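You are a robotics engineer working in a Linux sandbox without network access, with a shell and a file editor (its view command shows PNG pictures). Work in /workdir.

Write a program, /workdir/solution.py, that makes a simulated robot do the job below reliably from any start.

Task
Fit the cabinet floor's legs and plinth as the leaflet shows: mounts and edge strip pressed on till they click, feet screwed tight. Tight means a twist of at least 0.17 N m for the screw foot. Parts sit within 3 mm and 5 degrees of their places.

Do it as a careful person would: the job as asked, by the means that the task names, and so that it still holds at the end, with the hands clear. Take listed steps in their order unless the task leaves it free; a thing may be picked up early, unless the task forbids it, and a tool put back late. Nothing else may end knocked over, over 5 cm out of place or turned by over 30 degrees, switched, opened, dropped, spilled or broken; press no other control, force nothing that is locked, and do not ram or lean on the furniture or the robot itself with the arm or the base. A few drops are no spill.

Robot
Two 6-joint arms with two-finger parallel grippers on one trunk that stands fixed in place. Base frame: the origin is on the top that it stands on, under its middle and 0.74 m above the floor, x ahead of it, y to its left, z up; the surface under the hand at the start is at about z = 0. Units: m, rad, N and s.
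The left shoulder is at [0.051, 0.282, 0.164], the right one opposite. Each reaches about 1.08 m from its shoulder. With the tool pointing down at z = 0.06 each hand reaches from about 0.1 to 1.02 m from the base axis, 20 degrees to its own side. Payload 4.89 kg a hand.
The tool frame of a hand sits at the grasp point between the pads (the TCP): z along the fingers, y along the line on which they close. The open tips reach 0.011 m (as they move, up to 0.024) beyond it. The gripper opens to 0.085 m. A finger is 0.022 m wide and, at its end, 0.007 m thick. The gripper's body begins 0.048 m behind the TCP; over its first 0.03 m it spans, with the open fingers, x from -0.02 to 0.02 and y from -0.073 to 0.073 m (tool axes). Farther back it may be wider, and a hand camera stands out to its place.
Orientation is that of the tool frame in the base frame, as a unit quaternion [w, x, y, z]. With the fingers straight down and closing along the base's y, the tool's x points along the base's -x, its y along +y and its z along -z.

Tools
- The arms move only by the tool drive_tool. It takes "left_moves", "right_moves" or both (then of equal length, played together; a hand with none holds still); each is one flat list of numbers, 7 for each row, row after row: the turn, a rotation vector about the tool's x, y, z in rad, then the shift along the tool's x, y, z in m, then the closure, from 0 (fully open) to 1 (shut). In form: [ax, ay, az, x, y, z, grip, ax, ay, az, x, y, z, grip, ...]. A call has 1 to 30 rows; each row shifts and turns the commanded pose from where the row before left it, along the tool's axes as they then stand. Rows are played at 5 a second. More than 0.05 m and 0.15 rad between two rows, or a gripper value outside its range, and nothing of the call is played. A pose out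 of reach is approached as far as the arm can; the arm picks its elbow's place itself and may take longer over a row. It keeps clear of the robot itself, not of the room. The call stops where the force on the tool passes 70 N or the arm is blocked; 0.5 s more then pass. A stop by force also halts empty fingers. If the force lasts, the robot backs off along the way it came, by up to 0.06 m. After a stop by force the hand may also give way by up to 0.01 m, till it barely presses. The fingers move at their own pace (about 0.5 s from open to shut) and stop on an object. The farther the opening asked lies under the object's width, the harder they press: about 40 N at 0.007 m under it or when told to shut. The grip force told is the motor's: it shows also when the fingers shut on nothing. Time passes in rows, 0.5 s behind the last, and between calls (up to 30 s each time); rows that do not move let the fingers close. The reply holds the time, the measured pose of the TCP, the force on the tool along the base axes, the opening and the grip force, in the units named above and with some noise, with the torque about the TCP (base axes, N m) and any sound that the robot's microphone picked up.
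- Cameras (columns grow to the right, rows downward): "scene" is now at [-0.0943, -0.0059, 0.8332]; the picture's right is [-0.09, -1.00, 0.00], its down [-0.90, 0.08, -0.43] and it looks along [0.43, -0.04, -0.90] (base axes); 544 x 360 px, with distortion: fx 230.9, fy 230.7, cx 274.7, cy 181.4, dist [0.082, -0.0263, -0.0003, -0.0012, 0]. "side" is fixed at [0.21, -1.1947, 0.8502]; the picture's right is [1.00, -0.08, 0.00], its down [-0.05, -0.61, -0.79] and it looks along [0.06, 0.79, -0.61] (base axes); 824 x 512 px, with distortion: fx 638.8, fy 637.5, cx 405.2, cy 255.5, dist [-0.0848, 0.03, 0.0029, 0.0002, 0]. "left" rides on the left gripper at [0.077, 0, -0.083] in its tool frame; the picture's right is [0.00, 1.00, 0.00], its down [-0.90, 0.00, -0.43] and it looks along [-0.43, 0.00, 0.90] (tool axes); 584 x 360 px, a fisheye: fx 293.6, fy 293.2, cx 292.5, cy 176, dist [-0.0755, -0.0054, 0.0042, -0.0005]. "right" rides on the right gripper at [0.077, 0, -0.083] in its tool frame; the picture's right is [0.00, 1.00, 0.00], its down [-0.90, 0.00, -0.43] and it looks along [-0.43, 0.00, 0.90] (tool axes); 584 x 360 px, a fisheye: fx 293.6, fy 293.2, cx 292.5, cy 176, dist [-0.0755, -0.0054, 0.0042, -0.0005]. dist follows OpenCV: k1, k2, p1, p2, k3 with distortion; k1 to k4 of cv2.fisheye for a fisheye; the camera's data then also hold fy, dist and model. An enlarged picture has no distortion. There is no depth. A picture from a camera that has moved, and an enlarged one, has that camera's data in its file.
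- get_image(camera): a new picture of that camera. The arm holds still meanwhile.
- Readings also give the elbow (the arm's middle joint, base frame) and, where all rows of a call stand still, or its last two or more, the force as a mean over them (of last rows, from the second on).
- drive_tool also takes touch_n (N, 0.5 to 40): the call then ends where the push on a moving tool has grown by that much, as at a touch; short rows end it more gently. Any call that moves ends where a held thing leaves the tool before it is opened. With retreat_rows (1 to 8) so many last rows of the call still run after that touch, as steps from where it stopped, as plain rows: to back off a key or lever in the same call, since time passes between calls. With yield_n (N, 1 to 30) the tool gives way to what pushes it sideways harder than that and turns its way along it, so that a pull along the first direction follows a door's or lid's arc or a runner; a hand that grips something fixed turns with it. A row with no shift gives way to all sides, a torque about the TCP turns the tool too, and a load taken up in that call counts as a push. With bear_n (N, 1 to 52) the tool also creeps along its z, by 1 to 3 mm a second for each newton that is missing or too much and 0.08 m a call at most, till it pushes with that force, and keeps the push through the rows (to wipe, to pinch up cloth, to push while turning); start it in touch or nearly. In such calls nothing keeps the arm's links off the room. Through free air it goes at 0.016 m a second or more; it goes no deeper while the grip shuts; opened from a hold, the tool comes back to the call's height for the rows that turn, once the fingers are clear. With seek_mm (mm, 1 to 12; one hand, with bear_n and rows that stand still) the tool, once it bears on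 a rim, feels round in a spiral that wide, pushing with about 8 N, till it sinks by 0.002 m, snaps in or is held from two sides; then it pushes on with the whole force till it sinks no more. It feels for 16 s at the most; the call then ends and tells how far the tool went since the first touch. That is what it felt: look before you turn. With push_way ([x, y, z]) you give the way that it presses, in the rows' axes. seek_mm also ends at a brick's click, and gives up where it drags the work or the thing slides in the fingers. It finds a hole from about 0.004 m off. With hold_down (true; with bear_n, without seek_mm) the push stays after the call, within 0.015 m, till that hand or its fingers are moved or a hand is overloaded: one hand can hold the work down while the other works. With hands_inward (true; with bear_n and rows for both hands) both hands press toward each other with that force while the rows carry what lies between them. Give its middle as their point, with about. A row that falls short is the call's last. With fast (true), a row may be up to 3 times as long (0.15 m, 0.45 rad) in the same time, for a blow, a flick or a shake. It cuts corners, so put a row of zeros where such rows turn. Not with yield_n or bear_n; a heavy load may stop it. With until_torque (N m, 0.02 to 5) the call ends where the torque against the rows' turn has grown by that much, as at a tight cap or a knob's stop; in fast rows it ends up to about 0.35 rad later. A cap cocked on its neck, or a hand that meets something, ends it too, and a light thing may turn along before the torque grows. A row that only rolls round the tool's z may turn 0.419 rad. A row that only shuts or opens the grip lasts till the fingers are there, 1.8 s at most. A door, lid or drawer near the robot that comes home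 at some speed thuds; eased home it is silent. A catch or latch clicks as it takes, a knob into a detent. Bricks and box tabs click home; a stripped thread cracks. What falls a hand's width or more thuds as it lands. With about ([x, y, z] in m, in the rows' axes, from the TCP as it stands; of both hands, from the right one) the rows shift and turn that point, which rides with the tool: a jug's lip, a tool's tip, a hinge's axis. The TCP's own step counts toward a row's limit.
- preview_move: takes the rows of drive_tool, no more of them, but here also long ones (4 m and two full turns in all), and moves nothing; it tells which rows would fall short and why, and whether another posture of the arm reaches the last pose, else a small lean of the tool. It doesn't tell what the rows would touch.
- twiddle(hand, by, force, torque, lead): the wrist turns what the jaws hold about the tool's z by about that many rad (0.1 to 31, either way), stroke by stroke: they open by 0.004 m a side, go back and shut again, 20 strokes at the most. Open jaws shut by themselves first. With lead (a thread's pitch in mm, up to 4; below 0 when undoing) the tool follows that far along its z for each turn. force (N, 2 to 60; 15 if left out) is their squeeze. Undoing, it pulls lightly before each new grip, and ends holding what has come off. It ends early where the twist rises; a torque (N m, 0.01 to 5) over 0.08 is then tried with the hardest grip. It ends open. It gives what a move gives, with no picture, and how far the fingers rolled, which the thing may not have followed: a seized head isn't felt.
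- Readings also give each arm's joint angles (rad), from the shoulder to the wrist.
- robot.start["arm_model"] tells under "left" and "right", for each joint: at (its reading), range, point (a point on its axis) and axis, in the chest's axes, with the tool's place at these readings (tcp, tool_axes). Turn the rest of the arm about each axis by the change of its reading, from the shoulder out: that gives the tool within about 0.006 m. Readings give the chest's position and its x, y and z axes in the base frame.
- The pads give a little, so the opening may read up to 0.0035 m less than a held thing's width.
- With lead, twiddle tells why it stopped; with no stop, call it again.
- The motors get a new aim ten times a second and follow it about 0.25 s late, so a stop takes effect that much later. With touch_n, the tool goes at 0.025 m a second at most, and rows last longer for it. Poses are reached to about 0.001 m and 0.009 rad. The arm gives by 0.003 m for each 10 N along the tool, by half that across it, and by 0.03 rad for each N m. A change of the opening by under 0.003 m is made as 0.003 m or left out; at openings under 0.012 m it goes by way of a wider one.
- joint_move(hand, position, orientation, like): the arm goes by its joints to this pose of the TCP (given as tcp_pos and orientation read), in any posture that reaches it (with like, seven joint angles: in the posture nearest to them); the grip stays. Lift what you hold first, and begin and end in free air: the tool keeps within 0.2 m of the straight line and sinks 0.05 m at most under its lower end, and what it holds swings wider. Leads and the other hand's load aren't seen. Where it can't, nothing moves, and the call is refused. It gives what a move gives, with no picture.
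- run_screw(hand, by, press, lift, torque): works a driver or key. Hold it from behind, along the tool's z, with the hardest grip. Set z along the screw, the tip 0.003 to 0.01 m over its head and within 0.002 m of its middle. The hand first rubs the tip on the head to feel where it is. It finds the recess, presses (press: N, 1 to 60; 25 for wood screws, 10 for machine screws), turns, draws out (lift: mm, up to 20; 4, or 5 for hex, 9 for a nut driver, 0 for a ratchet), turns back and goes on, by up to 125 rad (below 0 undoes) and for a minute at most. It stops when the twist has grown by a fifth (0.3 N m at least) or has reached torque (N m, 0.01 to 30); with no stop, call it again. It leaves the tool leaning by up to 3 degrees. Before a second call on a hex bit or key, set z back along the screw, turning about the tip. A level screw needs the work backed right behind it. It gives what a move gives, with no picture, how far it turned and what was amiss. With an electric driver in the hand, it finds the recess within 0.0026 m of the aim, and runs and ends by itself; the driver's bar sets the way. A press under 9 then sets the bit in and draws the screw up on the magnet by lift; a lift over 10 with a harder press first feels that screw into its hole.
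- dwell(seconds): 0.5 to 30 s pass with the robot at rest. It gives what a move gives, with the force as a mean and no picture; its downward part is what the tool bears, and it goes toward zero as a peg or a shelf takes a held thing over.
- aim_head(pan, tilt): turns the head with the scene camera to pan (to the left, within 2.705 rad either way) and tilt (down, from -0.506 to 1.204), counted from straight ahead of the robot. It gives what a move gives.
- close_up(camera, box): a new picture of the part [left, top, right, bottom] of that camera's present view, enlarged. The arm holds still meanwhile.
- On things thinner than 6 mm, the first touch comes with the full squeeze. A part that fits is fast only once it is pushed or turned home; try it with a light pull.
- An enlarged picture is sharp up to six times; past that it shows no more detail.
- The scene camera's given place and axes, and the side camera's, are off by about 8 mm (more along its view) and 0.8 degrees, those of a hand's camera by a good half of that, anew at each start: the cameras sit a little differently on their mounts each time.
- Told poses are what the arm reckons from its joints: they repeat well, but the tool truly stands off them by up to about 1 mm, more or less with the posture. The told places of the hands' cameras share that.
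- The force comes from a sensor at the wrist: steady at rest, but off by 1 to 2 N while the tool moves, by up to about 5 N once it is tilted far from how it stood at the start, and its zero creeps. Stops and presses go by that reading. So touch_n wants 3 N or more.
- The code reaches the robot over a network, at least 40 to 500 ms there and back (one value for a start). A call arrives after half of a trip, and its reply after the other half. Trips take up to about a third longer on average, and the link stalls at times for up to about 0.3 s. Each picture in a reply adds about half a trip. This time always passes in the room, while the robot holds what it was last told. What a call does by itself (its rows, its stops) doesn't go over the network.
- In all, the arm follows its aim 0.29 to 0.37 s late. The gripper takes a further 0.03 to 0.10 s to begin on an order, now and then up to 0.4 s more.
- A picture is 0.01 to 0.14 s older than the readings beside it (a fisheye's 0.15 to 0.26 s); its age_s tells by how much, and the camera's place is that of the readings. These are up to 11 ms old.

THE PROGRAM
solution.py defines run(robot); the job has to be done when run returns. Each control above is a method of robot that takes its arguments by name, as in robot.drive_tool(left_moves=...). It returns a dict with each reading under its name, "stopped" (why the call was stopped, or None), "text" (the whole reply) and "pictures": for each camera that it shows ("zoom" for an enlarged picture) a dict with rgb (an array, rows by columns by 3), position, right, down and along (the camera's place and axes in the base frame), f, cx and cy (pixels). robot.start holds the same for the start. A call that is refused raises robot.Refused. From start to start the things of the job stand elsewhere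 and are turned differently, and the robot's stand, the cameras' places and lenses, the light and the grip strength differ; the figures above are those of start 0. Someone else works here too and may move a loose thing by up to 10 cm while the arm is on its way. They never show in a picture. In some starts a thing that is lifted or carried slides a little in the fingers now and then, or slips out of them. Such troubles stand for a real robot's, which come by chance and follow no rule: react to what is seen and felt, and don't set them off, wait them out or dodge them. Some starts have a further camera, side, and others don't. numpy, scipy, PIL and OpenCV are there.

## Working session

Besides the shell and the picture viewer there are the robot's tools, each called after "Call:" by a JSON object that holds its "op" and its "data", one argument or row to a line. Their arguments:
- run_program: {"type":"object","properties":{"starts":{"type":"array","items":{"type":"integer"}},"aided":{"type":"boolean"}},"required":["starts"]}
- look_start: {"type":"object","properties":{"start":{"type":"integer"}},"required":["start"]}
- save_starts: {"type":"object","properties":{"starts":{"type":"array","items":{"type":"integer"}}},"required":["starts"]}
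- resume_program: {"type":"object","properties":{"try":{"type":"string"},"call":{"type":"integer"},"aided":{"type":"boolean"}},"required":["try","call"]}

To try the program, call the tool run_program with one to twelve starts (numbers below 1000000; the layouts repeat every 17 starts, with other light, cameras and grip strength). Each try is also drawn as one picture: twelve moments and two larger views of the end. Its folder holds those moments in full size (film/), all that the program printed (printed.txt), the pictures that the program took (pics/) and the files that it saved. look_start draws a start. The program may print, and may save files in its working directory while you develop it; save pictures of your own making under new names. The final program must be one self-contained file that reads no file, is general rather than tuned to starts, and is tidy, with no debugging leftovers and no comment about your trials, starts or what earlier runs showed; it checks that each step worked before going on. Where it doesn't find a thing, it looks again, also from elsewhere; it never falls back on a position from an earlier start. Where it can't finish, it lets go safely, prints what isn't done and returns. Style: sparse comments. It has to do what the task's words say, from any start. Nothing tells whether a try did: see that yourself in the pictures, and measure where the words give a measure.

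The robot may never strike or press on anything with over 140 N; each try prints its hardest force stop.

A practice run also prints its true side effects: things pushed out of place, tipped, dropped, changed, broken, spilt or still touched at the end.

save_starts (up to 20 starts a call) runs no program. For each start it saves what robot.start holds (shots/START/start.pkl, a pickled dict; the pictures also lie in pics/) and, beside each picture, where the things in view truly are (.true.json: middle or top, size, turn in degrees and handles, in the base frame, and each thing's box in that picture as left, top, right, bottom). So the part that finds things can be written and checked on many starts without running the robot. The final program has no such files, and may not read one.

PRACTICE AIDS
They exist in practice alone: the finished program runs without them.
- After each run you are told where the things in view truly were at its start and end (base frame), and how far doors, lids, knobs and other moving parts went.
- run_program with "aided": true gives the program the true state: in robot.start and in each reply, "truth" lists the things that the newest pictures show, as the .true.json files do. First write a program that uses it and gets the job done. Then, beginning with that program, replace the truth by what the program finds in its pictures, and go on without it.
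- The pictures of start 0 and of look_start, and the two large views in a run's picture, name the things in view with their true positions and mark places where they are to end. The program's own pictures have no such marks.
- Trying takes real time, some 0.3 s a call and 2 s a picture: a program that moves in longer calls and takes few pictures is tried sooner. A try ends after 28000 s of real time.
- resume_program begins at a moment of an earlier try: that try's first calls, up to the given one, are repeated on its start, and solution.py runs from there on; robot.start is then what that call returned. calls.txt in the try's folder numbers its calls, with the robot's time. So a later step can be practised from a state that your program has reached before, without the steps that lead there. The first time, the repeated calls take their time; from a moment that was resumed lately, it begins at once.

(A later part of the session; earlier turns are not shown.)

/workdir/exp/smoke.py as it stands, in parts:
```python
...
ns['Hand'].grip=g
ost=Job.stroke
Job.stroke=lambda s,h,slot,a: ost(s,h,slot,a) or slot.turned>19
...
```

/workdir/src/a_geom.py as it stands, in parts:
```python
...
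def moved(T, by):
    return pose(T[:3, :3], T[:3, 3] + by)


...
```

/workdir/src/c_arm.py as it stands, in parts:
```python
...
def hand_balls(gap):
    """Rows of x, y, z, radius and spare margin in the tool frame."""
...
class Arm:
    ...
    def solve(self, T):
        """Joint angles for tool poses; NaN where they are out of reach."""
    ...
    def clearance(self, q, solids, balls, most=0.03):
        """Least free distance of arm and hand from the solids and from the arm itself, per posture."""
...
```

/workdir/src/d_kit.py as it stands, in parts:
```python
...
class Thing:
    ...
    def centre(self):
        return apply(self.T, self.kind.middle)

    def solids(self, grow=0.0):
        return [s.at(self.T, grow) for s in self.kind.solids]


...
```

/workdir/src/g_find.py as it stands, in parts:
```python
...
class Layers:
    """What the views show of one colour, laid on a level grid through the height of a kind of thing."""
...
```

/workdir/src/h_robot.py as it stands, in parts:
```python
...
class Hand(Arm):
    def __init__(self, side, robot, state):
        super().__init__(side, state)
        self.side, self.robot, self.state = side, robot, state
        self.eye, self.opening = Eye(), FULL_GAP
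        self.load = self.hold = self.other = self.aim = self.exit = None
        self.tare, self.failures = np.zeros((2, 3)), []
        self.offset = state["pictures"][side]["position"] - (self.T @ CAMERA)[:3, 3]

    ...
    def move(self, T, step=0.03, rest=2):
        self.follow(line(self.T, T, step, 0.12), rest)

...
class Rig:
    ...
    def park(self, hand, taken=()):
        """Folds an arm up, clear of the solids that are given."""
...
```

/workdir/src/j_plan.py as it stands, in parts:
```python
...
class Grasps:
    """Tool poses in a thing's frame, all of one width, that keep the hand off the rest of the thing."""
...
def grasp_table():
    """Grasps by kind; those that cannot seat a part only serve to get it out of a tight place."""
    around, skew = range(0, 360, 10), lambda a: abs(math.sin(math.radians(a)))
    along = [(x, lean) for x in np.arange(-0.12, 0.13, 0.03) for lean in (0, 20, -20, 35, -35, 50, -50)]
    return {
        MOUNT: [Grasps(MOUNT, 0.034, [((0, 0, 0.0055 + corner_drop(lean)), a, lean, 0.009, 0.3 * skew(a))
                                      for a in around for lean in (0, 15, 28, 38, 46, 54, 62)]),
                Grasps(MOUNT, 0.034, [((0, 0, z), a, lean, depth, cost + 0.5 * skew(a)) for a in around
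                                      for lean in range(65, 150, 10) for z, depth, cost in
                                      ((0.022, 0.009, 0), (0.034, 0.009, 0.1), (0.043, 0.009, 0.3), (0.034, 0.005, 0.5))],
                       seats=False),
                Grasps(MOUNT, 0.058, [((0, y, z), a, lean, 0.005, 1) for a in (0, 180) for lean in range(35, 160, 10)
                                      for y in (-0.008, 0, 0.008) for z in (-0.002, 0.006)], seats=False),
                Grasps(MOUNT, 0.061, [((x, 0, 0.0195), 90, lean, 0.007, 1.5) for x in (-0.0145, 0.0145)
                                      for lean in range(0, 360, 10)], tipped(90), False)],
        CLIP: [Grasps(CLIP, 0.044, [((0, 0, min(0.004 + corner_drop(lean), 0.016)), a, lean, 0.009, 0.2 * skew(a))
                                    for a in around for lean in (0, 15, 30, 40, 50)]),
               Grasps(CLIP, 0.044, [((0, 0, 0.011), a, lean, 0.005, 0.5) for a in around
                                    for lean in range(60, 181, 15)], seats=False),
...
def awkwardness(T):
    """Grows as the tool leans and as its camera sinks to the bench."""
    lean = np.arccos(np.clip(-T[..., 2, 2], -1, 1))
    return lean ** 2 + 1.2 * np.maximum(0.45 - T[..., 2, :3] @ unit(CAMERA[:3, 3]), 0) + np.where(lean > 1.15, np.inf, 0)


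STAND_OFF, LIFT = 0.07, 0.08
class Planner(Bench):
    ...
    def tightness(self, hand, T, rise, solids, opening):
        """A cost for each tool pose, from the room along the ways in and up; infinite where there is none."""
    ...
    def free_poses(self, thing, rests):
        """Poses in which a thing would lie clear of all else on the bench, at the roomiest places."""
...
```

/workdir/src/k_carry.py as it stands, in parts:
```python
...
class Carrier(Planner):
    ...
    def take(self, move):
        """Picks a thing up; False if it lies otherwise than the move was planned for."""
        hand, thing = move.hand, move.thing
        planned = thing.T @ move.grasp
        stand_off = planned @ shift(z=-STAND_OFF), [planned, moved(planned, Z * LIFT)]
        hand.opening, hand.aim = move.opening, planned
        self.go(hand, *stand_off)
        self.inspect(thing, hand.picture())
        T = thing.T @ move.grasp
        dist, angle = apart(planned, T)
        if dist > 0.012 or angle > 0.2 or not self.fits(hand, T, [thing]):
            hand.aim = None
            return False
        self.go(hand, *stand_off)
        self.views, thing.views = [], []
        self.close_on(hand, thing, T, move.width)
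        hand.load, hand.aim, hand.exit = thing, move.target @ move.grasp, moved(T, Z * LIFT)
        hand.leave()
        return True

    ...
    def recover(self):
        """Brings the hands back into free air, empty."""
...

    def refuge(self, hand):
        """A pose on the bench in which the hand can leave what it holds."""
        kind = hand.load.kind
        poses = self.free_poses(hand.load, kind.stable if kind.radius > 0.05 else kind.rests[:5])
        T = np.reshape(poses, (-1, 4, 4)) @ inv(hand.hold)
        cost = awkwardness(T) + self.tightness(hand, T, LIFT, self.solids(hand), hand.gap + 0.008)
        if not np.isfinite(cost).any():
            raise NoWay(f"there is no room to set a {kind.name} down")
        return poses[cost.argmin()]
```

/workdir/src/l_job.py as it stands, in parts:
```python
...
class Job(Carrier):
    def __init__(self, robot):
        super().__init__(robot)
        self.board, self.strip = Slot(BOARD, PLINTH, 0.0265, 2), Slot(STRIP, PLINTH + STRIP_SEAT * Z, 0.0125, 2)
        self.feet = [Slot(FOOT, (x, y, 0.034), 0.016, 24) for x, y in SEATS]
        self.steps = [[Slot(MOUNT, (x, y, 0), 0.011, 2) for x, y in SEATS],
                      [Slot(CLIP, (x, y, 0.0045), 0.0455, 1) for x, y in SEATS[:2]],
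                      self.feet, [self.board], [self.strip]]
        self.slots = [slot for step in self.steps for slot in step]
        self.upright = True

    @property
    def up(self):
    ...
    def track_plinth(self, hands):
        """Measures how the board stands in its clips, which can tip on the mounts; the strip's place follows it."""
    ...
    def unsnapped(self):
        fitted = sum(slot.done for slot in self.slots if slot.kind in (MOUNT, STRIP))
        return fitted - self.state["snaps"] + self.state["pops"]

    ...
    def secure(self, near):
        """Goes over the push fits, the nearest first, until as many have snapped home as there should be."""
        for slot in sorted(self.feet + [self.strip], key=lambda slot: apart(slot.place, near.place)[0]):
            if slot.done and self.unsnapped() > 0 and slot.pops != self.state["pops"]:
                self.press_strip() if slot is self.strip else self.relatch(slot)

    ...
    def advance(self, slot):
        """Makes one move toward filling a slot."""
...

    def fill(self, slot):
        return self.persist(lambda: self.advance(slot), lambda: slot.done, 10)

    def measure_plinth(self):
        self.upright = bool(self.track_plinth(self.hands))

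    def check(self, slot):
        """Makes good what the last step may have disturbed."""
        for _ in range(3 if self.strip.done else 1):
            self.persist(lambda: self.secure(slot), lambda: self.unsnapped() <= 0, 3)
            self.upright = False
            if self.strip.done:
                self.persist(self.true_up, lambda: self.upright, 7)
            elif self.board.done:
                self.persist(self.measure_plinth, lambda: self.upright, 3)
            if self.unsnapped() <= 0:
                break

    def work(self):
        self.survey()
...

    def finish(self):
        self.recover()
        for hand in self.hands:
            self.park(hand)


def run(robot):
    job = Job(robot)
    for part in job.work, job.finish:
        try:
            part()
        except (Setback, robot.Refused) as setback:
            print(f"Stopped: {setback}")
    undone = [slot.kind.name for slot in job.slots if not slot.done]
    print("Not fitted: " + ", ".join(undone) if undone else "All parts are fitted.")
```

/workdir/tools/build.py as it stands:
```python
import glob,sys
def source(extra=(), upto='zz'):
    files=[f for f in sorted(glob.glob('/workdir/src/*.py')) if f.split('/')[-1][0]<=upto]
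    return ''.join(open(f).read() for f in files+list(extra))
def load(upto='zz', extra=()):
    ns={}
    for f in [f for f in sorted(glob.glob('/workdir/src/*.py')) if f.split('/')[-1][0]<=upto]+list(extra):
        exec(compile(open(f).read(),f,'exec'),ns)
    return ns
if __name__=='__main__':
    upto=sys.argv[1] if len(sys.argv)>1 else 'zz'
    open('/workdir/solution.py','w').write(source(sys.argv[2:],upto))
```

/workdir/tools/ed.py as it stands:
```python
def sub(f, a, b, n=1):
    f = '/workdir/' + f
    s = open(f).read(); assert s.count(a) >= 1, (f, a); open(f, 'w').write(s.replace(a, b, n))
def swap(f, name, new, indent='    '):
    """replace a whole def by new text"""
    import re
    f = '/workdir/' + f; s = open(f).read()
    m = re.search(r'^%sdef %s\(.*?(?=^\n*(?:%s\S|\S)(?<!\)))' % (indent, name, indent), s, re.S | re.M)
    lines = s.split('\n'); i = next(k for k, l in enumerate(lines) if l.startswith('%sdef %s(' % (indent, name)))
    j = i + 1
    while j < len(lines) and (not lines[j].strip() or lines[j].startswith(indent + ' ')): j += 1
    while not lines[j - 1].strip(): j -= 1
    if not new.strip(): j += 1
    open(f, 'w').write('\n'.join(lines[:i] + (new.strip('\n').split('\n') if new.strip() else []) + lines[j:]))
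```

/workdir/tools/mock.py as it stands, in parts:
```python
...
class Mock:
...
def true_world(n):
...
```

View /workdir/v/a.png

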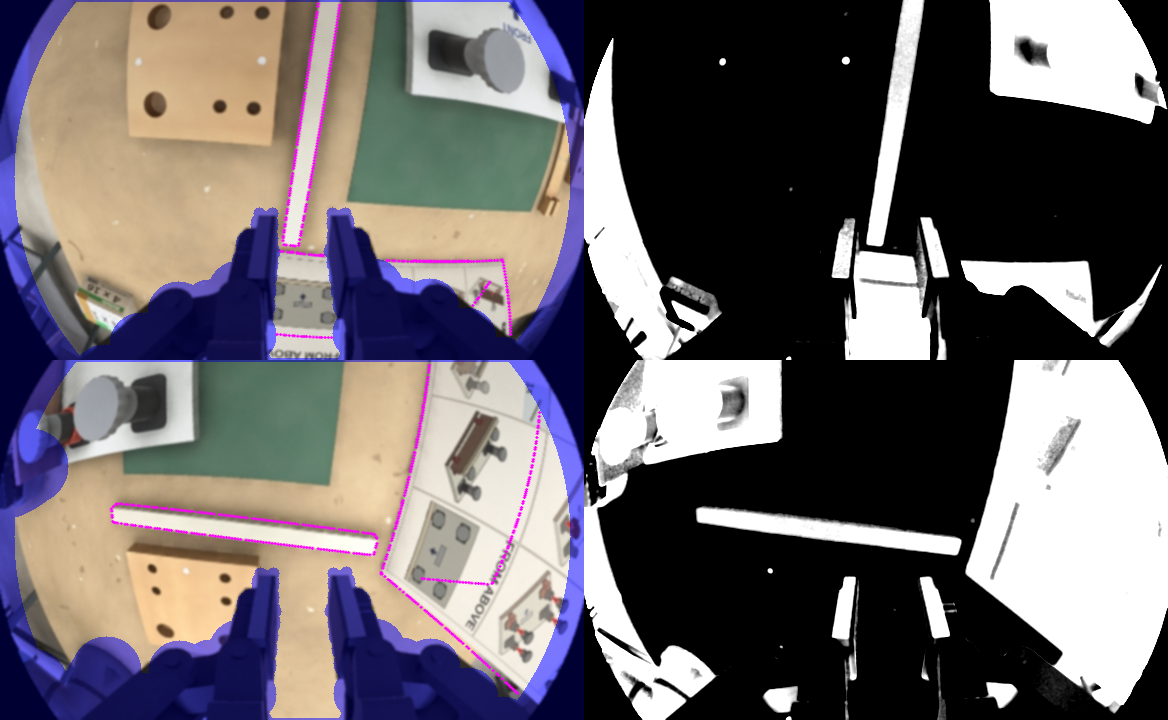

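```bash
cd /workdir && cat > exp/p3.py <<'E'
import sys; sys.path[:0]=['tools']
from mock import *
n=16; P=Planner(Mock(n)); P.things=true_world(n); P.panel=P.of(PANEL)[0]; P.top=box((-0.15,0.8),(-0.7,0.58),1)
P.fixtures=[s.at(t.T) for kind, solids in ((BOARD, STAND), (LEAFLET, PROP)) for t in P.of(kind) for s in solids]
t=min(P.things,key=lambda t:np.linalg.norm(t.centre()[:2]*1000-(186,388)))
specs=[((0,0,z),a,lean,d,z*1000+a*1000+lean*1e6+d*100) for a in range(0,360,5) for lean in range(40,150,5) for z in (0.018,0.022,0.026,0.03,0.034) for d in (0.009,0.005)]
fam=Grasps(MOUNT,0.034,specs)
picks=t.T@fam.T; ok=np.isfinite(awkwardness(picks)); picks=picks[ok]; cost=fam.cost[ok]
for h in P.hands:
    S=P.solids(h,[t]); b=hand_balls(0.041)
    c=h.clearance(h.solve(picks),S,b,0.012); good=np.flatnonzero(c>0.0015); print(h.side,len(picks),len(good))
    rows=[]
    for k in good:
        r=[]
        for back,up in (0,0),(0.02,0),(0.045,0),(0.07,0),(0,0.025),(0,0.04),(0,0.08):
            Q=picks[k].copy(); Q[:3,3]+=up*Z-back*Q[:3,2]; r.append(1000*h.clearance(h.solve(Q),S,b,0.012)[0])
        rows.append((min(r),cost[k],r,picks[k][:3,2].round(2),picks[k][:3,0].round(2)))
    for r in sorted(rows,key=lambda r:-r[0])[:14]: print('%.1f'%r[1],np.round(r[2],1),r[3],r[4])
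E
OMP_NUM_THREADS=1 python exp/p3.py
```

```text
left 6952 26
80200018.5 [ 4.7  8.5 12.  12.  12.  12.  12. ] [-0.39  0.15 -0.91] [ 0.79  0.56 -0.25]
80200022.5 [ 4.4  5.2 12.  12.  12.  12.  12. ] [-0.39  0.15 -0.91] [ 0.79  0.56 -0.25]
75200018.5 [ 4.   7.2 12.  12.  12.  12.  12. ] [-0.46  0.1  -0.88] [ 0.75  0.57 -0.33]
85205018.5 [ 3.5  9.1 12.  12.  12.  12.  12. ] [-0.36  0.27 -0.89] [ 0.82  0.55 -0.17]
85205022.5 [ 3.1  5.7 12.  12.  12.  12.  12. ] [-0.36  0.27 -0.89] [ 0.82  0.55 -0.17]
75200022.5 [ 3.1  3.9 12.  12.  12.  12.  12. ] [-0.46  0.1  -0.88] [ 0.75  0.57 -0.33]
80205018.5 [ 2.8  7.2 12.  12.  12.  12.  12. ] [-0.43  0.22 -0.87] [ 0.78  0.57 -0.24]
70195018.5 [ 2.6  6.9 12.  12.  12.  12.  12. ] [-0.48 -0.02 -0.87] [ 0.72  0.56 -0.41]
80205022.5 [ 2.4  4.4 12.  12.  12.  12.  12. ] [-0.43  0.22 -0.87] [ 0.78  0.57 -0.24]
90210018.5 [ 2.3  8.7 12.  12.  12.  12.  12. ] [-0.33  0.38 -0.86] [ 0.84  0.53 -0.09]
75205018.5 [ 2.1  5.2 12.  12.  12.  12.  12. ] [-0.5   0.17 -0.85] [ 0.74  0.59 -0.32]
90210022.5 [ 2.   5.7 12.  12.  12.  12.  12. ] [-0.33  0.38 -0.86] [ 0.84  0.53 -0.09]
85205026.5 [ 1.8  2.3 12.  12.  11.1 12.  12. ] [-0.36  0.27 -0.89] [ 0.82  0.55 -0.17]
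75205022.5 [ 1.7  3.3 12.  12.  12.  12.  12. ] [-0.5   0.17 -0.85] [ 0.74  0.59 -0.32]
right 6952 74
65195018.5 [ 4.8  5.6 12.  12.   8.7  8.5  8.3] [-0.55 -0.06 -0.84] [-0.68 -0.55  0.49]
80200022.5 [ 4.4  5.2 12.  12.   5.3  5.9  7.5] [-0.39  0.15 -0.91] [ 0.79  0.56 -0.25]
80200022.5 [ 4.4  5.2 12.  12.   5.3  5.9  7.5] [-0.39  0.15 -0.91] [-0.79 -0.56  0.25]
90205018.5 [ 4.2 10.4 12.  12.   7.6  9.1 12. ] [-0.29  0.32 -0.9 ] [ 0.84  0.53 -0.09]
90205018.5 [ 4.2 10.4 12.  12.   7.6  9.1 12. ] [-0.29  0.32 -0.9 ] [-0.84 -0.53  0.09]
75200018.5 [ 4.   7.2 12.  12.   7.8  8.   8.8] [-0.46  0.1  -0.88] [ 0.75  0.57 -0.33]
75200018.5 [ 4.   7.2 12.  12.   7.8  8.   8.8] [-0.46  0.1  -0.88] [-0.75 -0.57  0.33]
80200018.5 [ 3.9  8.1 12.  12.   4.7  5.3  7.1] [-0.39  0.15 -0.91] [ 0.79  0.56 -0.25]
80200018.5 [ 3.9  8.1 12.  12.   4.7  5.3  7.1] [-0.39  0.15 -0.91] [-0.79 -0.56  0.25]
90205022.5 [ 3.9  7.1 12.  12.   7.8  9.3 12. ] [-0.29  0.32 -0.9 ] [ 0.84  0.53 -0.09]
90205022.5 [ 3.9  7.1 12.  12.   7.8  9.3 12. ] [-0.29  0.32 -0.9 ] [-0.84 -0.53  0.09]
70195018.5 [ 4.   6.9 12.  12.   3.9  3.8  3.8] [-0.48 -0.02 -0.87] [-0.72 -0.56  0.41]
85205018.5 [ 3.5  9.1 12.  12.  10.  11.1 12. ] [-0.36  0.27 -0.89] [ 0.82  0.55 -0.17]
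85205018.5 [ 3.5  9.1 12.  12.  10.  11.1 12. ] [-0.36  0.27 -0.89] [-0.82 -0.55  0.17]
```

```bash
cd /workdir && python - <<'E'
import sys; sys.path.insert(0,'tools')
from ed import *
sub('src/j_plan.py','''                Grasps(MOUNT, 0.034, [((0, 0, z), a, lean, depth, cost + 0.5 * skew(a)) for a in around
                                      for lean in range(65, 150, 10) for z, depth, cost in
                                      ((0.022, 0.009, 0), (0.034, 0.009, 0.1), (0.043, 0.009, 0.3), (0.034, 0.005, 0.5))],
                       seats=False),''','''                Grasps(MOUNT, 0.034, [((0, 0, z), a, lean, depth, cost + 0.5 * skew(a)) for a in around
                                      for lean in range(65, 150, 10) for z, depth, cost in on_tube], seats=False),''')
sub('src/j_plan.py','''    return {
        MOUNT:''','''    on_tube = (0.022, 0.009, 0), (0.034, 0.009, 0.1), (0.043, 0.009, 0.3), (0.02, 0.005, 0.4), (0.034, 0.005, 0.5)
    return {
        MOUNT:''')
sub('src/h_robot.py','self.load = self.hold = self.other = self.aim = self.exit = None','self.load = self.hold = self.origin = self.other = self.aim = self.exit = None')
sub('src/k_carry.py','''        hand.load, hand.aim, hand.exit = thing, move.target @ move.grasp, moved(T, Z * LIFT)''','''        hand.load, hand.origin, hand.aim, hand.exit = thing, thing.T, move.target @ move.grasp, moved(T, Z * LIFT)''')
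swap('src/k_carry.py','refuge','''
    def refuge(self, hand):
        """A pose on the bench in which the hand can leave what it holds; failing that, the one it came from."""
        kind = hand.load.kind
        poses = self.free_poses(hand.load, kind.stable if kind.radius > 0.05 else kind.rests[:5]) + [hand.origin]
        T = np.array(poses) @ inv(hand.hold)
        cost = awkwardness(T) + self.tightness(hand, T, LIFT, self.solids(hand), hand.gap + 0.008)
        cost[-1] = -1 if kind is BOARD else min(cost[-1], 99)
        return poses[cost.argmin()]
''')
sub('src/l_job.py','''        self.upright = True

''','''        self.upright = False

''')
swap('src/l_job.py','measure_plinth','')
swap('src/l_job.py','persist','''
    def persist(self, action, finished=None, tries=3):
        """Repeats an action, recovering from setbacks, until it has led to its end or else has run through once."""
        for _ in range(tries):
            if finished and finished():
                break
            try:
                self.recover()
                action()
                if not finished:
                    break
            except Setback as setback:
                print(f"Setback: {setback}")
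''')
swap('src/l_job.py','fill','''
    def fill(self, slot):
        self.persist(lambda: self.advance(slot), lambda: slot.done, 10)
        return slot.done
''')
swap('src/l_job.py','check','''
    def check(self, slot):
        """Makes good what the last step may have disturbed."""
        for _ in range(3 if self.strip.done else 1):
            self.persist(lambda: self.secure(slot), lambda: self.unsnapped() <= 0)
            if self.strip.done:
                self.upright = False
                self.persist(self.true_up, lambda: self.upright, 7)
            elif self.board.done:
                self.persist(lambda: self.track_plinth(self.hands))
            if self.unsnapped() <= 0:
                break
''')
swap('src/l_job.py','finish','''
    def finish(self):
        for hand in self.hands:
            self.persist(lambda: self.park(hand))

    def faults(self):
        faults = [f"a {slot.kind.name} is not fitted" for slot in self.slots if not slot.done]
        faults += ["a mount or the strip has not clicked home"] * (self.unsnapped() > 0)
        return faults + ["the plinth does not stand true"] * (self.strip.done and not self.upright)
''')
sub('src/l_job.py','''    undone = [slot.kind.name for slot in job.slots if not slot.done]
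    print("Not fitted: " + ", ".join(undone) if undone else "All parts are fitted.")''','''    print("Not done: " + "; ".join(job.faults()) if job.faults() else "All parts are fitted.")''')
E
(OMP_NUM_THREADS=1 timeout 500 python exp/smoke.py 16 2>&1 | tail -8) & (OMP_NUM_THREADS=1 timeout 500 python exp/smoke.py 12 2>&1 | tail -8); wait
```

```text
Setback: a strip did not go in
Setback: a strip did not go in
Setback: a strip did not go in
Setback: a strip did not go in
Setback: a strip did not go in
Setback: a strip did not go in
Setback: a strip did not go in
s False 2275/11s | end 2299.60000000008
Setback: a strip did not go in
Setback: a strip did not go in
Setback: a strip did not go in
Setback: a strip did not go in
Setback: a strip did not go in
Setback: a strip did not go in
Setback: a strip did not go in
s False 1668/10s | end 1686.0000000001353
```

```bash
cd /workdir && sed -i 's|^ost=Job.stroke|Job.sink=lambda s,h,slot,height,**k:s.lower(h,slot,0.0005)\nost=Job.stroke|' exp/smoke.py && (OMP_NUM_THREADS=1 timeout 500 python exp/smoke.py 16 2>&1 | tail -8) & (cd /workdir; sleep 1; OMP_NUM_THREADS=1 timeout 500 python exp/smoke.py 12 2>&1 | tail -8); wait; cd /workdir; python tools/build.py zz exp/dbg.py; python -c "import solution"; rm -f log.txt replies.pkl
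```

```text
m True 159/1s | m True 216/1s | m True 278/2s | m True 378/2s | c True 421/1s | c True 483/1s | f True 624/3s | f True 764/2s | f True 910/2s | f True 1067/1s | b True 1128/1s | s True 1215/1s | end 1534.4000000001004
m True 121/1s | m True 181/3s | m True 247/3s | m True 307/3s | c True 346/1s | c True 386/1s | f True 499/2s | f True 609/1s | f True 720/1s | f True 827/1s | b True 862/1s | s True 927/1s | end 933.4000000000432
```

Call:
{"op": "run_program", "data": {
  "starts": [2,3,5,6,7,8,9,12,13,14,15,16],
  "aided": true
}}

```text
start 2: the program ran to its end; ended at 1397 s after 648 calls; force stops 0; side effects: none; picture: runs/031_start2/film.png
truly, at the start (base frame, m): cabinet floor panel middle [0.199, 0.16, 0.012], turned -84.0 degrees; plinth clip middle [0.546, 0.557, 0.015], turned 31.0 degrees; plinth clip middle [0.51, -0.227, 0.015], turned 22.0 degrees; plinth board middle [0.34, 0.36, 0.047], turned 0.0 degrees; leg mount middle [0.387, 0.245, 0.023], turned -96.0 degrees; screw foot middle [0.403, 0.472, 0.028], turned 117.0 degrees; leg mount middle [0.145, -0.176, 0.02], turned -82.0 degrees; screw foot middle [0.229, -0.292, 0.028], turned -164.0 degrees; leg mount middle [0.174, 0.549, 0.02], turned 49.0 degrees; screw foot middle [0.472, 0.297, 0.028], turned 107.0 degrees; leg mount middle [0.438, 0.102, 0.023], turned -3.0 degrees; screw foot middle [0.34, -0.335, 0.028], turned -26.0 degrees; plinth edge strip middle [0.351, -0.07, 0.008], turned -2.0 degrees; leaflet middle [0.629, 0.091, 0.133], turned -93.0 degrees
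truly, at the end (base frame, m): cabinet floor panel middle [0.197, 0.161, 0.012], turned -84.0 degrees; plinth clip middle [0.141, 0.05, 0.04], turned -85.0 degrees; plinth clip middle [0.12, 0.259, 0.04], turned -85.0 degrees; plinth board middle [0.102, 0.151, 0.064], turned 96.0 degrees; leg mount middle [0.238, 0.271, 0.041], turned -85.0 degrees; screw foot middle [0.237, 0.271, 0.084], turned 89.0 degrees; leg mount middle [0.155, 0.051, 0.039], turned -85.0 degrees; screw foot middle [0.133, 0.26, 0.081], turned -127.0 degrees; leg mount middle [0.134, 0.26, 0.039], turned 95.0 degrees; screw foot middle [0.258, 0.061, 0.084], turned 151.0 degrees; leg mount middle [0.259, 0.061, 0.042], turned -85.0 degrees; screw foot middle [0.154, 0.051, 0.082], turned 60.0 degrees; plinth edge strip middle [0.097, 0.15, 0.098], turned 96.0 degrees
Not done: the plinth does not stand true

start 3: the program ran to its end; ended at 1352 s after 674 calls; force stops 0; side effects: none; picture: runs/031_start3/film.png
truly, at the start (base frame, m): cabinet floor panel middle [0.33, -0.15, 0.012], turned -90.0 degrees; plinth clip middle [0.301, 0.325, 0.015], turned -139.0 degrees; plinth clip middle [0.465, -0.544, 0.015], turned 109.0 degrees; plinth board middle [0.34, 0.06, 0.047], turned 0.0 degrees; leg mount middle [0.51, 0.215, 0.02], turned 164.0 degrees; screw foot middle [0.158, 0.271, 0.028], turned 123.0 degrees; leg mount middle [0.204, -0.392, 0.02], turned 107.0 degrees; screw foot middle [0.192, -0.505, 0.028], turned 116.0 degrees; leg mount middle [0.172, 0.176, 0.02], turned 108.0 degrees; screw foot middle [0.421, 0.327, 0.028], turned 90.0 degrees; leg mount middle [0.504, -0.415, 0.02], turned 149.0 degrees; screw foot middle [0.31, -0.657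, 0.028], turned 92.0 degrees; plinth edge strip middle [0.34, -0.359, 0.008], turned 0.0 degrees; leaflet middle [0.63, -0.078, 0.133], turned -93.0 degrees; taped screw carton middle [0.71, -0.7, 0.03], turned -98.0 degrees
truly, at the end (base frame, m): cabinet floor panel middle [0.329, -0.15, 0.012], turned -90.0 degrees; plinth clip middle [0.261, -0.254, 0.041], turned -91.0 degrees; plinth clip middle [0.262, -0.044, 0.041], turned -91.0 degrees; plinth board middle [0.237, -0.148, 0.069], turned 90.0 degrees; leg mount middle [0.381, -0.045, 0.041], turned 90.0 degrees; screw foot middle [0.277, -0.044, 0.083], turned 102.0 degrees; leg mount middle [0.38, -0.255, 0.041], turned 89.0 degrees; screw foot middle [0.38, -0.255, 0.083], turned -99.0 degrees; leg mount middle [0.277, -0.044, 0.041], turned 89.0 degrees; screw foot middle [0.276, -0.254, 0.083], turned 24.0 degrees; leg mount middle [0.276, -0.254, 0.041], turned 89.0 degrees; screw foot middle [0.381, -0.045, 0.083], turned -169.0 degrees; plinth edge strip middle [0.237, -0.148, 0.103], turned 90.0 degrees
Setback: a foot is not where it was
Not done: a mount or the strip has not clicked home

start 5: the program ran to its end; ended at 1184 s after 529 calls; force stops 0; side effects: none; picture: runs/031_start5/film.png
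truly, at the start (base frame, m): cabinet floor panel middle [0.33, 0.05, 0.012], turned -90.0 degrees; plinth clip middle [0.514, 0.324, 0.015], turned -71.0 degrees; plinth clip middle [0.119, -0.241, 0.015], turned -26.0 degrees; plinth board middle [0.34, 0.26, 0.047], turned 0.0 degrees; leg mount middle [0.173, 0.315, 0.02], turned -17.0 degrees; screw foot middle [0.179, 0.501, 0.028], turned -106.0 degrees; leg mount middle [0.47, -0.216, 0.02], turned 149.0 degrees; screw foot middle [0.255, -0.325, 0.036], turned -90.0 degrees; leg mount middle [0.43, 0.443, 0.02], turned 128.0 degrees; screw foot middle [0.137, 0.131, 0.028], turned 163.0 degrees; leg mount middle [0.071, -0.111, 0.02], turned -34.0 degrees; screw foot middle [0.432, -0.387, 0.028], turned 64.0 degrees; plinth edge strip middle [0.261, -0.147, 0.008], turned -5.0 degrees; leaflet middle [0.628, 0.011, 0.133], turned -92.0 degrees
truly, at the end (base frame, m): cabinet floor panel middle [0.328, 0.05, 0.012], turned -90.0 degrees; plinth clip middle [0.261, 0.156, 0.041], turned -90.0 degrees; plinth clip middle [0.26, -0.054, 0.041], turned -91.0 degrees; plinth board middle [0.236, 0.05, 0.069], turned 90.0 degrees; leg mount middle [0.276, 0.155, 0.041], turned -91.0 degrees; screw foot middle [0.276, 0.155, 0.083], turned 162.0 degrees; leg mount middle [0.38, 0.155, 0.041], turned -91.0 degrees; screw foot middle [0.38, 0.155, 0.083], turned -23.0 degrees; leg mount middle [0.38, -0.055, 0.041], turned 89.0 degrees; screw foot middle [0.38, -0.055, 0.083], turned 179.0 degrees; leg mount middle [0.276, -0.055, 0.041], turned 89.0 degrees; screw foot middle [0.276, -0.055, 0.083], turned 75.0 degrees; plinth edge strip middle [0.236, 0.05, 0.103], turned -90.0 degrees
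All parts are fitted.

start 6: the program ran to its end; ended at 2449 s after 1136 calls; force stops 0; side effects: none; picture: runs/031_start6/film.png
truly, at the start (base frame, m): cabinet floor panel middle [0.304, -0.064, 0.012], turned 91.0 degrees; plinth clip middle [0.546, 0.259, 0.015], turned 160.0 degrees; plinth clip middle [0.448, -0.534, 0.015], turned 84.0 degrees; plinth board middle [0.29, 0.11, 0.047], turned 0.0 degrees; leg mount middle [0.112, 0.286, 0.02], turned -47.0 degrees; screw foot middle [0.105, 0.188, 0.02], turned -83.0 degrees; leg mount middle [0.368, -0.283, 0.025], turned 102.0 degrees; screw foot middle [0.08, -0.549, 0.02], turned -100.0 degrees; leg mount middle [0.11, 0.082, 0.02], turned -165.0 degrees; screw foot middle [0.35, 0.299, 0.028], turned 17.0 degrees; leg mount middle [0.248, -0.324, 0.034], turned -102.0 degrees; screw foot middle [0.393, -0.393, 0.028], turned 103.0 degrees; plinth edge strip middle [0.29, -0.31, 0.008], turned 0.0 degrees; leaflet middle [0.601, -0.079, 0.133], turned -97.0 degrees; taped screw carton middle [0.66, -0.65, 0.03], turned -98.0 degrees
truly, at the end (base frame, m): cabinet floor panel middle [0.303, -0.063, 0.012], turned 91.0 degrees; plinth clip middle [0.37, 0.043, 0.043], turned 91.0 degrees; plinth clip middle [0.372, -0.167, 0.043], turned 91.0 degrees; plinth board middle [0.4, -0.062, 0.067], turned -89.0 degrees; leg mount middle [0.358, -0.167, 0.043], turned 91.0 degrees; screw foot middle [0.252, -0.168, 0.083], turned -40.0 degrees; leg mount middle [0.252, -0.168, 0.041], turned 90.0 degrees; screw foot middle [0.36, -0.167, 0.086], turned 129.0 degrees; leg mount middle [0.355, 0.043, 0.043], turned -89.0 degrees; screw foot middle [0.25, 0.042, 0.083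], turned 27.0 degrees; leg mount middle [0.25, 0.042, 0.041], turned -89.0 degrees; screw foot middle [0.357, 0.043, 0.085], turned 176.0 degrees; plinth edge strip middle [0.406, -0.062, 0.101], turned 91.0 degrees
Setback: a mount was not gripped well
Setback: the fingers met something on the way to a mount
Setback: the fingers met something on the way to a mount
Setback: a clip was not gripped well
Setback: a clip is not where it was
Not done: a mount or the strip has not clicked home; the plinth does not stand true

start 7: the program ran to its end; ended at 433 s after 195 calls; force stops 0; side effects: none; picture: runs/031_start7/film.png
truly, at the start (base frame, m): cabinet floor panel middle [0.31, -0.11, 0.012], turned -170.0 degrees; plinth clip middle [0.545, 0.216, 0.015], turned 54.0 degrees; plinth clip middle [0.622, -0.477, 0.015], turned -73.0 degrees; plinth board middle [0.34, 0.06, 0.047], turned 0.0 degrees; leg mount middle [0.173, 0.253, 0.02], turned -129.0 degrees; screw foot middle [0.091, 0.105, 0.028], turned 98.0 degrees; leg mount middle [0.445, -0.578, 0.02], turned -4.0 degrees; screw foot middle [0.288, -0.288, 0.031], turned 1.0 degrees; leg mount middle [0.414, 0.138, 0.02], turned -144.0 degrees; screw foot middle [0.294, 0.341, 0.028], turned -86.0 degrees; leg mount middle [0.218, -0.387, 0.027], turned -53.0 degrees; screw foot middle [0.366, -0.595, 0.028], turned 65.0 degrees; plinth edge strip middle [0.34, -0.36, 0.008], turned 0.0 degrees; leaflet middle [0.634, -0.212, 0.133], turned -93.0 degrees; taped screw carton middle [0.71, -0.7, 0.03], turned -98.0 degrees
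truly, at the end (base frame, m): cabinet floor panel middle [0.31, -0.11, 0.012], turned -170.0 degrees; plinth clip middle [0.545, 0.216, 0.015], turned 54.0 degrees; plinth clip middle [0.622, -0.477, 0.015], turned -73.0 degrees; plinth board middle [0.34, 0.06, 0.047], turned 0.0 degrees; leg mount middle [0.405, -0.041, 0.041], turned -170.0 degrees; screw foot middle [0.091, 0.105, 0.028], turned 98.0 degrees; leg mount middle [0.422, -0.144, 0.041], turned -170.0 degrees; screw foot middle [0.288, -0.288, 0.031], turned 1.0 degrees; leg mount middle [0.198, -0.076, 0.041], turned -170.0 degrees; screw foot middle [0.294, 0.341, 0.028], turned -86.0 degrees; leg mount middle [0.218, -0.387, 0.027], turned -53.0 degrees; screw foot middle [0.366, -0.595, 0.028], turned 65.0 degrees; plinth edge strip middle [0.34, -0.36, 0.008], turned 0.0 degrees
Setback: a mount is not where it was
Setback: no way was found to move a mount
Setback: no way was found to move a mount
Setback: no way was found to move a mount
Setback: no way was found to move a mount
Setback: no way was found to move a mount
Setback: no way was found to move a mount
Not done: a mount is not fitted; a clip is not fitted; a clip is not fitted; a foot is not fitted; a foot is not fitted; a foot is not fitted; a foot is not fitted; a board is not fitted; a strip is not fitted

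start 8: the program ran to its end; ended at 1156 s after 524 calls; force stops 0; side effects: none; picture: runs/031_start8/film.png
truly, at the start (base frame, m): cabinet floor panel middle [0.33, -0.05, 0.012], turned -90.0 degrees; plinth clip middle [0.556, 0.286, 0.015], turned 89.0 degrees; plinth clip middle [0.575, -0.311, 0.015], turned -8.0 degrees; plinth board middle [0.34, 0.16, 0.047], turned 0.0 degrees; leg mount middle [0.308, 0.404, 0.02], turned -12.0 degrees; screw foot middle [0.185, 0.275, 0.028], turned -55.0 degrees; leg mount middle [0.4, -0.286, 0.029], turned 179.0 degrees; screw foot middle [0.034, -0.262, 0.028], turned -156.0 degrees; leg mount middle [0.167, 0.011, 0.02], turned -121.0 degrees; screw foot middle [0.4, 0.383, 0.028], turned 3.0 degrees; leg mount middle [0.228, -0.261, 0.031], turned -173.0 degrees; screw foot middle [0.166, -0.527, 0.028], turned 21.0 degrees; plinth edge strip middle [0.34, -0.26, 0.008], turned 0.0 degrees; leaflet middle [0.655, -0.027, 0.133], turned -92.0 degrees; taped screw carton middle [0.71, -0.6, 0.03], turned -98.0 degrees
truly, at the end (base frame, m): cabinet floor panel middle [0.328, -0.05, 0.012], turned -90.0 degrees; plinth clip middle [0.261, -0.155, 0.041], turned -91.0 degrees; plinth clip middle [0.261, 0.055, 0.041], turned -90.0 degrees; plinth board middle [0.237, -0.049, 0.069], turned 90.0 degrees; leg mount middle [0.38, -0.155, 0.041], turned -91.0 degrees; screw foot middle [0.38, -0.155, 0.083], turned -91.0 degrees; leg mount middle [0.38, 0.055, 0.041], turned -91.0 degrees; screw foot middle [0.38, 0.055, 0.083], turned -109.0 degrees; leg mount middle [0.276, 0.055, 0.041], turned 89.0 degrees; screw foot middle [0.276, 0.055, 0.083], turned -47.0 degrees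; leg mount middle [0.276, -0.155, 0.041], turned -91.0 degrees; screw foot middle [0.276, -0.155, 0.083], turned 141.0 degrees; plinth edge strip middle [0.236, -0.049, 0.103], turned 90.0 degrees
Setback: a clip is not where it was
All parts are fitted.

start 9: the program ran to its end; ended at 1424 s after 642 calls; force stops 0; side effects: none; picture: runs/031_start9/film.png
truly, at the start (base frame, m): cabinet floor panel middle [0.213, -0.012, 0.012], turned -95.0 degrees; plinth clip middle [0.461, 0.332, 0.015], turned 176.0 degrees; plinth clip middle [0.406, -0.275, 0.015], turned -170.0 degrees; plinth board middle [0.34, 0.21, 0.047], turned 0.0 degrees; leg mount middle [0.285, 0.437, 0.02], turned 81.0 degrees; screw foot middle [0.359, 0.523, 0.028], turned -53.0 degrees; leg mount middle [0.484, -0.392, 0.02], turned -178.0 degrees; screw foot middle [0.249, -0.49, 0.028], turned -116.0 degrees; leg mount middle [0.345, 0.29, 0.044], turned -90.0 degrees; screw foot middle [0.606, 0.337, 0.028], turned 129.0 degrees; leg mount middle [0.451, -0.005, 0.021], turned 122.0 degrees; screw foot middle [0.411, -0.368, 0.02], turned 133.0 degrees; plinth edge strip middle [0.34, -0.21, 0.008], turned 0.0 degrees; leaflet middle [0.637, 0.03, 0.133], turned -85.0 degrees
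truly, at the end (base frame, m): cabinet floor panel middle [0.211, -0.011, 0.012], turned -94.0 degrees; plinth clip middle [0.153, 0.099, 0.039], turned -95.0 degrees; plinth clip middle [0.138, -0.11, 0.039], turned -95.0 degrees; plinth board middle [0.34, 0.21, 0.047], turned 0.0 degrees; leg mount middle [0.15, -0.111, 0.039], turned -94.0 degrees; screw foot middle [0.42, -0.079, 0.031], turned -132.0 degrees; leg mount middle [0.166, 0.098, 0.039], turned -95.0 degrees; screw foot middle [0.253, -0.119, 0.084], turned -28.0 degrees; leg mount middle [0.269, 0.09, 0.042], turned -94.0 degrees; screw foot middle [0.268, 0.09, 0.085], turned 104.0 degrees; leg mount middle [0.254, -0.119, 0.042], turned -94.0 degrees; screw foot middle [0.165, 0.098, 0.082], turned -111.0 degrees; plinth edge strip middle [0.34, -0.21, 0.008], turned 0.0 degrees
Setback: no way was found to move a clip
Not done: a foot is not fitted; a board is not fitted; a strip is not fitted; a mount or the strip has not clicked home

start 12: the program ran to its end; ended at 847 s after 416 calls; force stops 0; side effects: none; picture: runs/031_start12/film.png
truly, at the start (base frame, m): cabinet floor panel middle [0.33, 0.15, 0.012], turned -90.0 degrees; plinth clip middle [0.511, 0.425, 0.015], turned -34.0 degrees; plinth clip middle [0.047, -0.116, 0.015], turned 84.0 degrees; plinth board middle [0.34, 0.36, 0.047], turned 0.0 degrees; leg mount middle [0.255, 0.44, 0.044], turned -90.0 degrees; screw foot middle [0.146, 0.522, 0.028], turned -165.0 degrees; leg mount middle [0.469, -0.246, 0.02], turned -100.0 degrees; screw foot middle [0.34, -0.299, 0.028], turned 30.0 degrees; leg mount middle [0.147, 0.176, 0.02], turned -23.0 degrees; screw foot middle [0.406, 0.524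, 0.028], turned -165.0 degrees; leg mount middle [0.437, -0.183, 0.02], turned -37.0 degrees; screw foot middle [0.345, -0.225, 0.036], turned -90.0 degrees; plinth edge strip middle [0.327, -0.058, 0.008], turned 0.0 degrees; leaflet middle [0.622, 0.08, 0.133], turned -92.0 degrees; taped screw carton middle [0.71, -0.4, 0.03], turned -98.0 degrees
truly, at the end (base frame, m): cabinet floor panel middle [0.329, 0.15, 0.012], turned -90.0 degrees; plinth clip middle [0.264, 0.256, 0.041], turned -90.0 degrees; plinth clip middle [0.264, 0.045, 0.041], turned -92.0 degrees; plinth board middle [0.34, 0.36, 0.047], turned 0.0 degrees; leg mount middle [0.381, 0.046, 0.041], turned 89.0 degrees; screw foot middle [0.146, 0.522, 0.028], turned -165.0 degrees; leg mount middle [0.277, 0.255, 0.041], turned -90.0 degrees; screw foot middle [0.381, 0.256, 0.083], turned 93.0 degrees; leg mount middle [0.277, 0.046, 0.041], turned -91.0 degrees; screw foot middle [0.381, 0.046, 0.083], turned 125.0 degrees; leg mount middle [0.381, 0.256, 0.041], turned -91.0 degrees; screw foot middle [0.277, 0.046, 0.083], turned -72.0 degrees; plinth edge strip middle [0.327, -0.058, 0.008], turned 0.0 degrees
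Setback: no way was found to move a foot
Setback: no way was found to move a foot
Setback: no way was found to move a foot
Setback: no way was found to move a foot
Setback: no way was found to move a foot
Setback: no way was found to move a foot
Setback: no way was found to move a foot
Setback: no way was found to move a foot
Setback: no way was found to move a foot
Setback: no way was found to move a foot
Not done: a foot is not fitted; a board is not fitted; a strip is not fitted

start 13: the program ran to its end; ended at 1118 s after 587 calls; force stops 0; side effects: none; picture: runs/031_start13/film.png
truly, at the start (base frame, m): cabinet floor panel middle [0.261, -0.012, 0.012], turned -180.0 degrees; plinth clip middle [0.546, 0.201, 0.015], turned 95.0 degrees; plinth clip middle [0.476, -0.392, 0.015], turned 45.0 degrees; plinth board middle [0.34, 0.16, 0.047], turned 0.0 degrees; leg mount middle [0.527, 0.293, 0.02], turned 38.0 degrees; screw foot middle [0.187, 0.343, 0.028], turned -138.0 degrees; leg mount middle [0.275, -0.521, 0.02], turned -63.0 degrees; screw foot middle [0.178, -0.48, 0.02], turned -39.0 degrees; leg mount middle [0.423, 0.336, 0.02], turned -12.0 degrees; screw foot middle [0.335, 0.405, 0.02], turned 28.0 degrees; leg mount middle [0.183, -0.302, 0.02], turned 138.0 degrees; screw foot middle [0.105, -0.203, 0.028], turned 88.0 degrees; plinth edge strip middle [0.34, -0.26, 0.008], turned 0.0 degrees; taped screw carton middle [0.71, -0.6, 0.03], turned -98.0 degrees; leaflet middle [0.634, -0.12, 0.133], turned -88.0 degrees
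truly, at the end (base frame, m): cabinet floor panel middle [0.261, -0.013, 0.012], turned 179.0 degrees; plinth clip middle [0.156, 0.056, 0.041], turned 179.0 degrees; plinth clip middle [0.366, 0.053, 0.041], turned 179.0 degrees; plinth board middle [0.261, 0.079, 0.069], turned -1.0 degrees; leg mount middle [0.366, 0.038, 0.041], turned 178.0 degrees; screw foot middle [0.365, -0.066, 0.083], turned -168.0 degrees; leg mount middle [0.155, -0.063, 0.041], turned -1.0 degrees; screw foot middle [0.155, -0.063, 0.083], turned -5.0 degrees; leg mount middle [0.156, 0.04, 0.041], turned 178.0 degrees; screw foot middle [0.156, 0.041, 0.083], turned 94.0 degrees; leg mount middle [0.365, -0.066, 0.041], turned 179.0 degrees; screw foot middle [0.366, 0.038, 0.083], turned 132.0 degrees; plinth edge strip middle [0.261, 0.08, 0.103], turned -1.0 degrees
Setback: the mount has shifted too far in the fingers
All parts are fitted.

start 14: the program ran to its end; ended at 1391 s after 704 calls; force stops 1, the hardest at 70 N; side effects: none; picture: runs/031_start14/film.png
truly, at the start (base frame, m): cabinet floor panel middle [0.247, -0.074, 0.012], turned -28.0 degrees; plinth clip middle [0.511, 0.215, 0.015], turned -133.0 degrees; plinth clip middle [0.245, -0.576, 0.015], turned -118.0 degrees; plinth board middle [0.34, 0.11, 0.047], turned 0.0 degrees; leg mount middle [0.186, 0.153, 0.02], turned 26.0 degrees; screw foot middle [0.117, 0.302, 0.028], turned -81.0 degrees; leg mount middle [0.527, -0.374, 0.02], turned 97.0 degrees; screw foot middle [0.477, -0.462, 0.028], turned 83.0 degrees; leg mount middle [0.345, 0.19, 0.044], turned -90.0 degrees; screw foot middle [0.293, 0.366, 0.028], turned 169.0 degrees; leg mount middle [0.27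, -0.284, 0.028], turned -19.0 degrees; screw foot middle [0.419, -0.403, 0.02], turned 83.0 degrees; plinth edge strip middle [0.256, -0.316, 0.008], turned 7.0 degrees; leaflet middle [0.642, -0.11, 0.133], turned -85.0 degrees
truly, at the end (base frame, m): cabinet floor panel middle [0.249, -0.076, 0.012], turned -28.0 degrees; plinth clip middle [0.31, -0.185, 0.041], turned -28.0 degrees; plinth clip middle [0.124, -0.087, 0.042], turned -28.0 degrees; plinth board middle [0.206, -0.157, 0.069], turned -28.0 degrees; leg mount middle [0.132, -0.073, 0.042], turned -28.0 degrees; screw foot middle [0.131, -0.074, 0.085], turned -42.0 degrees; leg mount middle [0.318, -0.171, 0.041], turned 151.0 degrees; screw foot middle [0.366, -0.079, 0.083], turned 142.0 degrees; leg mount middle [0.366, -0.079, 0.041], turned -28.0 degrees; screw foot middle [0.18, 0.019, 0.085], turned 96.0 degrees; leg mount middle [0.18, 0.019, 0.042], turned 152.0 degrees; screw foot middle [0.318, -0.171, 0.083], turned -138.0 degrees; plinth edge strip middle [0.206, -0.158, 0.104], turned -28.0 degrees
Setback: a clip is not where it was
Not done: a mount or the strip has not clicked home

start 15: the program ran to its end; ended at 1445 s after 689 calls; force stops 0; side effects: none; picture: runs/031_start15/film.png
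truly, at the start (base frame, m): cabinet floor panel middle [0.332, 0.142, 0.012], turned 0.0 degrees; plinth clip middle [0.304, 0.627, 0.015], turned 137.0 degrees; plinth clip middle [0.485, -0.154, 0.015], turned 96.0 degrees; plinth board middle [0.34, 0.36, 0.047], turned 0.0 degrees; leg mount middle [0.255, 0.44, 0.044], turned -90.0 degrees; screw foot middle [0.187, 0.542, 0.028], turned 108.0 degrees; leg mount middle [0.3, -0.067, 0.02], turned 60.0 degrees; screw foot middle [0.345, -0.324, 0.028], turned -7.0 degrees; leg mount middle [0.146, 0.313, 0.02], turned -143.0 degrees; screw foot middle [0.468, 0.492, 0.028], turned 6.0 degrees; leg mount middle [0.194, -0.211, 0.02], turned 11.0 degrees; screw foot middle [0.401, -0.053, 0.028], turned -8.0 degrees; plinth edge strip middle [0.157, -0.148, 0.008], turned 81.0 degrees; taped screw carton middle [0.71, -0.4, 0.03], turned -98.0 degrees
truly, at the end (base frame, m): cabinet floor panel middle [0.331, 0.142, 0.012], turned 0.0 degrees; plinth clip middle [0.227, 0.074, 0.041], turned 0.0 degrees; plinth clip middle [0.437, 0.075, 0.042], turned 0.0 degrees; plinth board middle [0.333, 0.05, 0.069], turned 0.0 degrees; leg mount middle [0.437, 0.091, 0.042], turned -180.0 degrees; screw foot middle [0.226, 0.193, 0.083], turned 114.0 degrees; leg mount middle [0.436, 0.195, 0.041], turned 180.0 degrees; screw foot middle [0.226, 0.089, 0.083], turned 15.0 degrees; leg mount middle [0.226, 0.089, 0.041], turned 180.0 degrees; screw foot middle [0.436, 0.195, 0.083], turned -33.0 degrees; leg mount middle [0.226, 0.193, 0.041], turned -180.0 degrees; screw foot middle [0.436, 0.09, 0.085], turned 14.0 degrees; plinth edge strip middle [0.333, 0.05, 0.104], turned 0.0 degrees
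Setback: the left arm found no free way
Setback: a strip was not gripped well
Not done: a mount or the strip has not clicked home

start 16: the program ran to its end; ended at 1528 s after 631 calls; force stops 0; side effects: none; picture: runs/031_start16/film.png
truly, at the start (base frame, m): cabinet floor panel middle [0.287, 0.015, 0.012], turned -2.0 degrees; plinth clip middle [0.493, 0.343, 0.015], turned -178.0 degrees; plinth clip middle [0.632, -0.239, 0.015], turned 61.0 degrees; plinth board middle [0.34, 0.26, 0.047], turned 0.0 degrees; leg mount middle [0.186, 0.388, 0.02], turned 122.0 degrees; screw foot middle [0.202, 0.504, 0.028], turned 99.0 degrees; leg mount middle [0.507, -0.243, 0.02], turned -50.0 degrees; screw foot middle [0.255, -0.384, 0.028], turned 47.0 degrees; leg mount middle [0.261, 0.177, 0.023], turned -82.0 degrees; screw foot middle [0.345, 0.425, 0.036], turned -90.0 degrees; leg mount middle [0.15, -0.184, 0.028], turned -155.0 degrees; screw foot middle [0.146, -0.266, 0.028], turned 165.0 degrees; plinth edge strip middle [0.276, -0.155, 0.008], turned -2.0 degrees; taped screw carton middle [0.71, -0.5, 0.03], turned -98.0 degrees; leaflet middle [0.617, 0.066, 0.133], turned -91.0 degrees
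truly, at the end (base frame, m): cabinet floor panel middle [0.287, 0.015, 0.012], turned -1.0 degrees; plinth clip middle [0.39, -0.055, 0.041], turned -1.0 degrees; plinth clip middle [0.181, -0.051, 0.042], turned -1.0 degrees; plinth board middle [0.285, -0.077, 0.069], turned -1.0 degrees; leg mount middle [0.181, -0.036, 0.042], turned -1.0 degrees; screw foot middle [0.183, 0.069, 0.085], turned 20.0 degrees; leg mount middle [0.393, 0.064, 0.041], turned -2.0 degrees; screw foot middle [0.181, -0.036, 0.085], turned 60.0 degrees; leg mount middle [0.183, 0.069, 0.042], turned -1.0 degrees; screw foot middle [0.393, 0.064, 0.083], turned -145.0 degrees; leg mount middle [0.391, -0.039, 0.041], turned 179.0 degrees; screw foot middle [0.391, -0.039, 0.083], turned -153.0 degrees; plinth edge strip middle [0.285, -0.078, 0.104], turned 179.0 degrees
Not done: a mount or the strip has not clicked home
```

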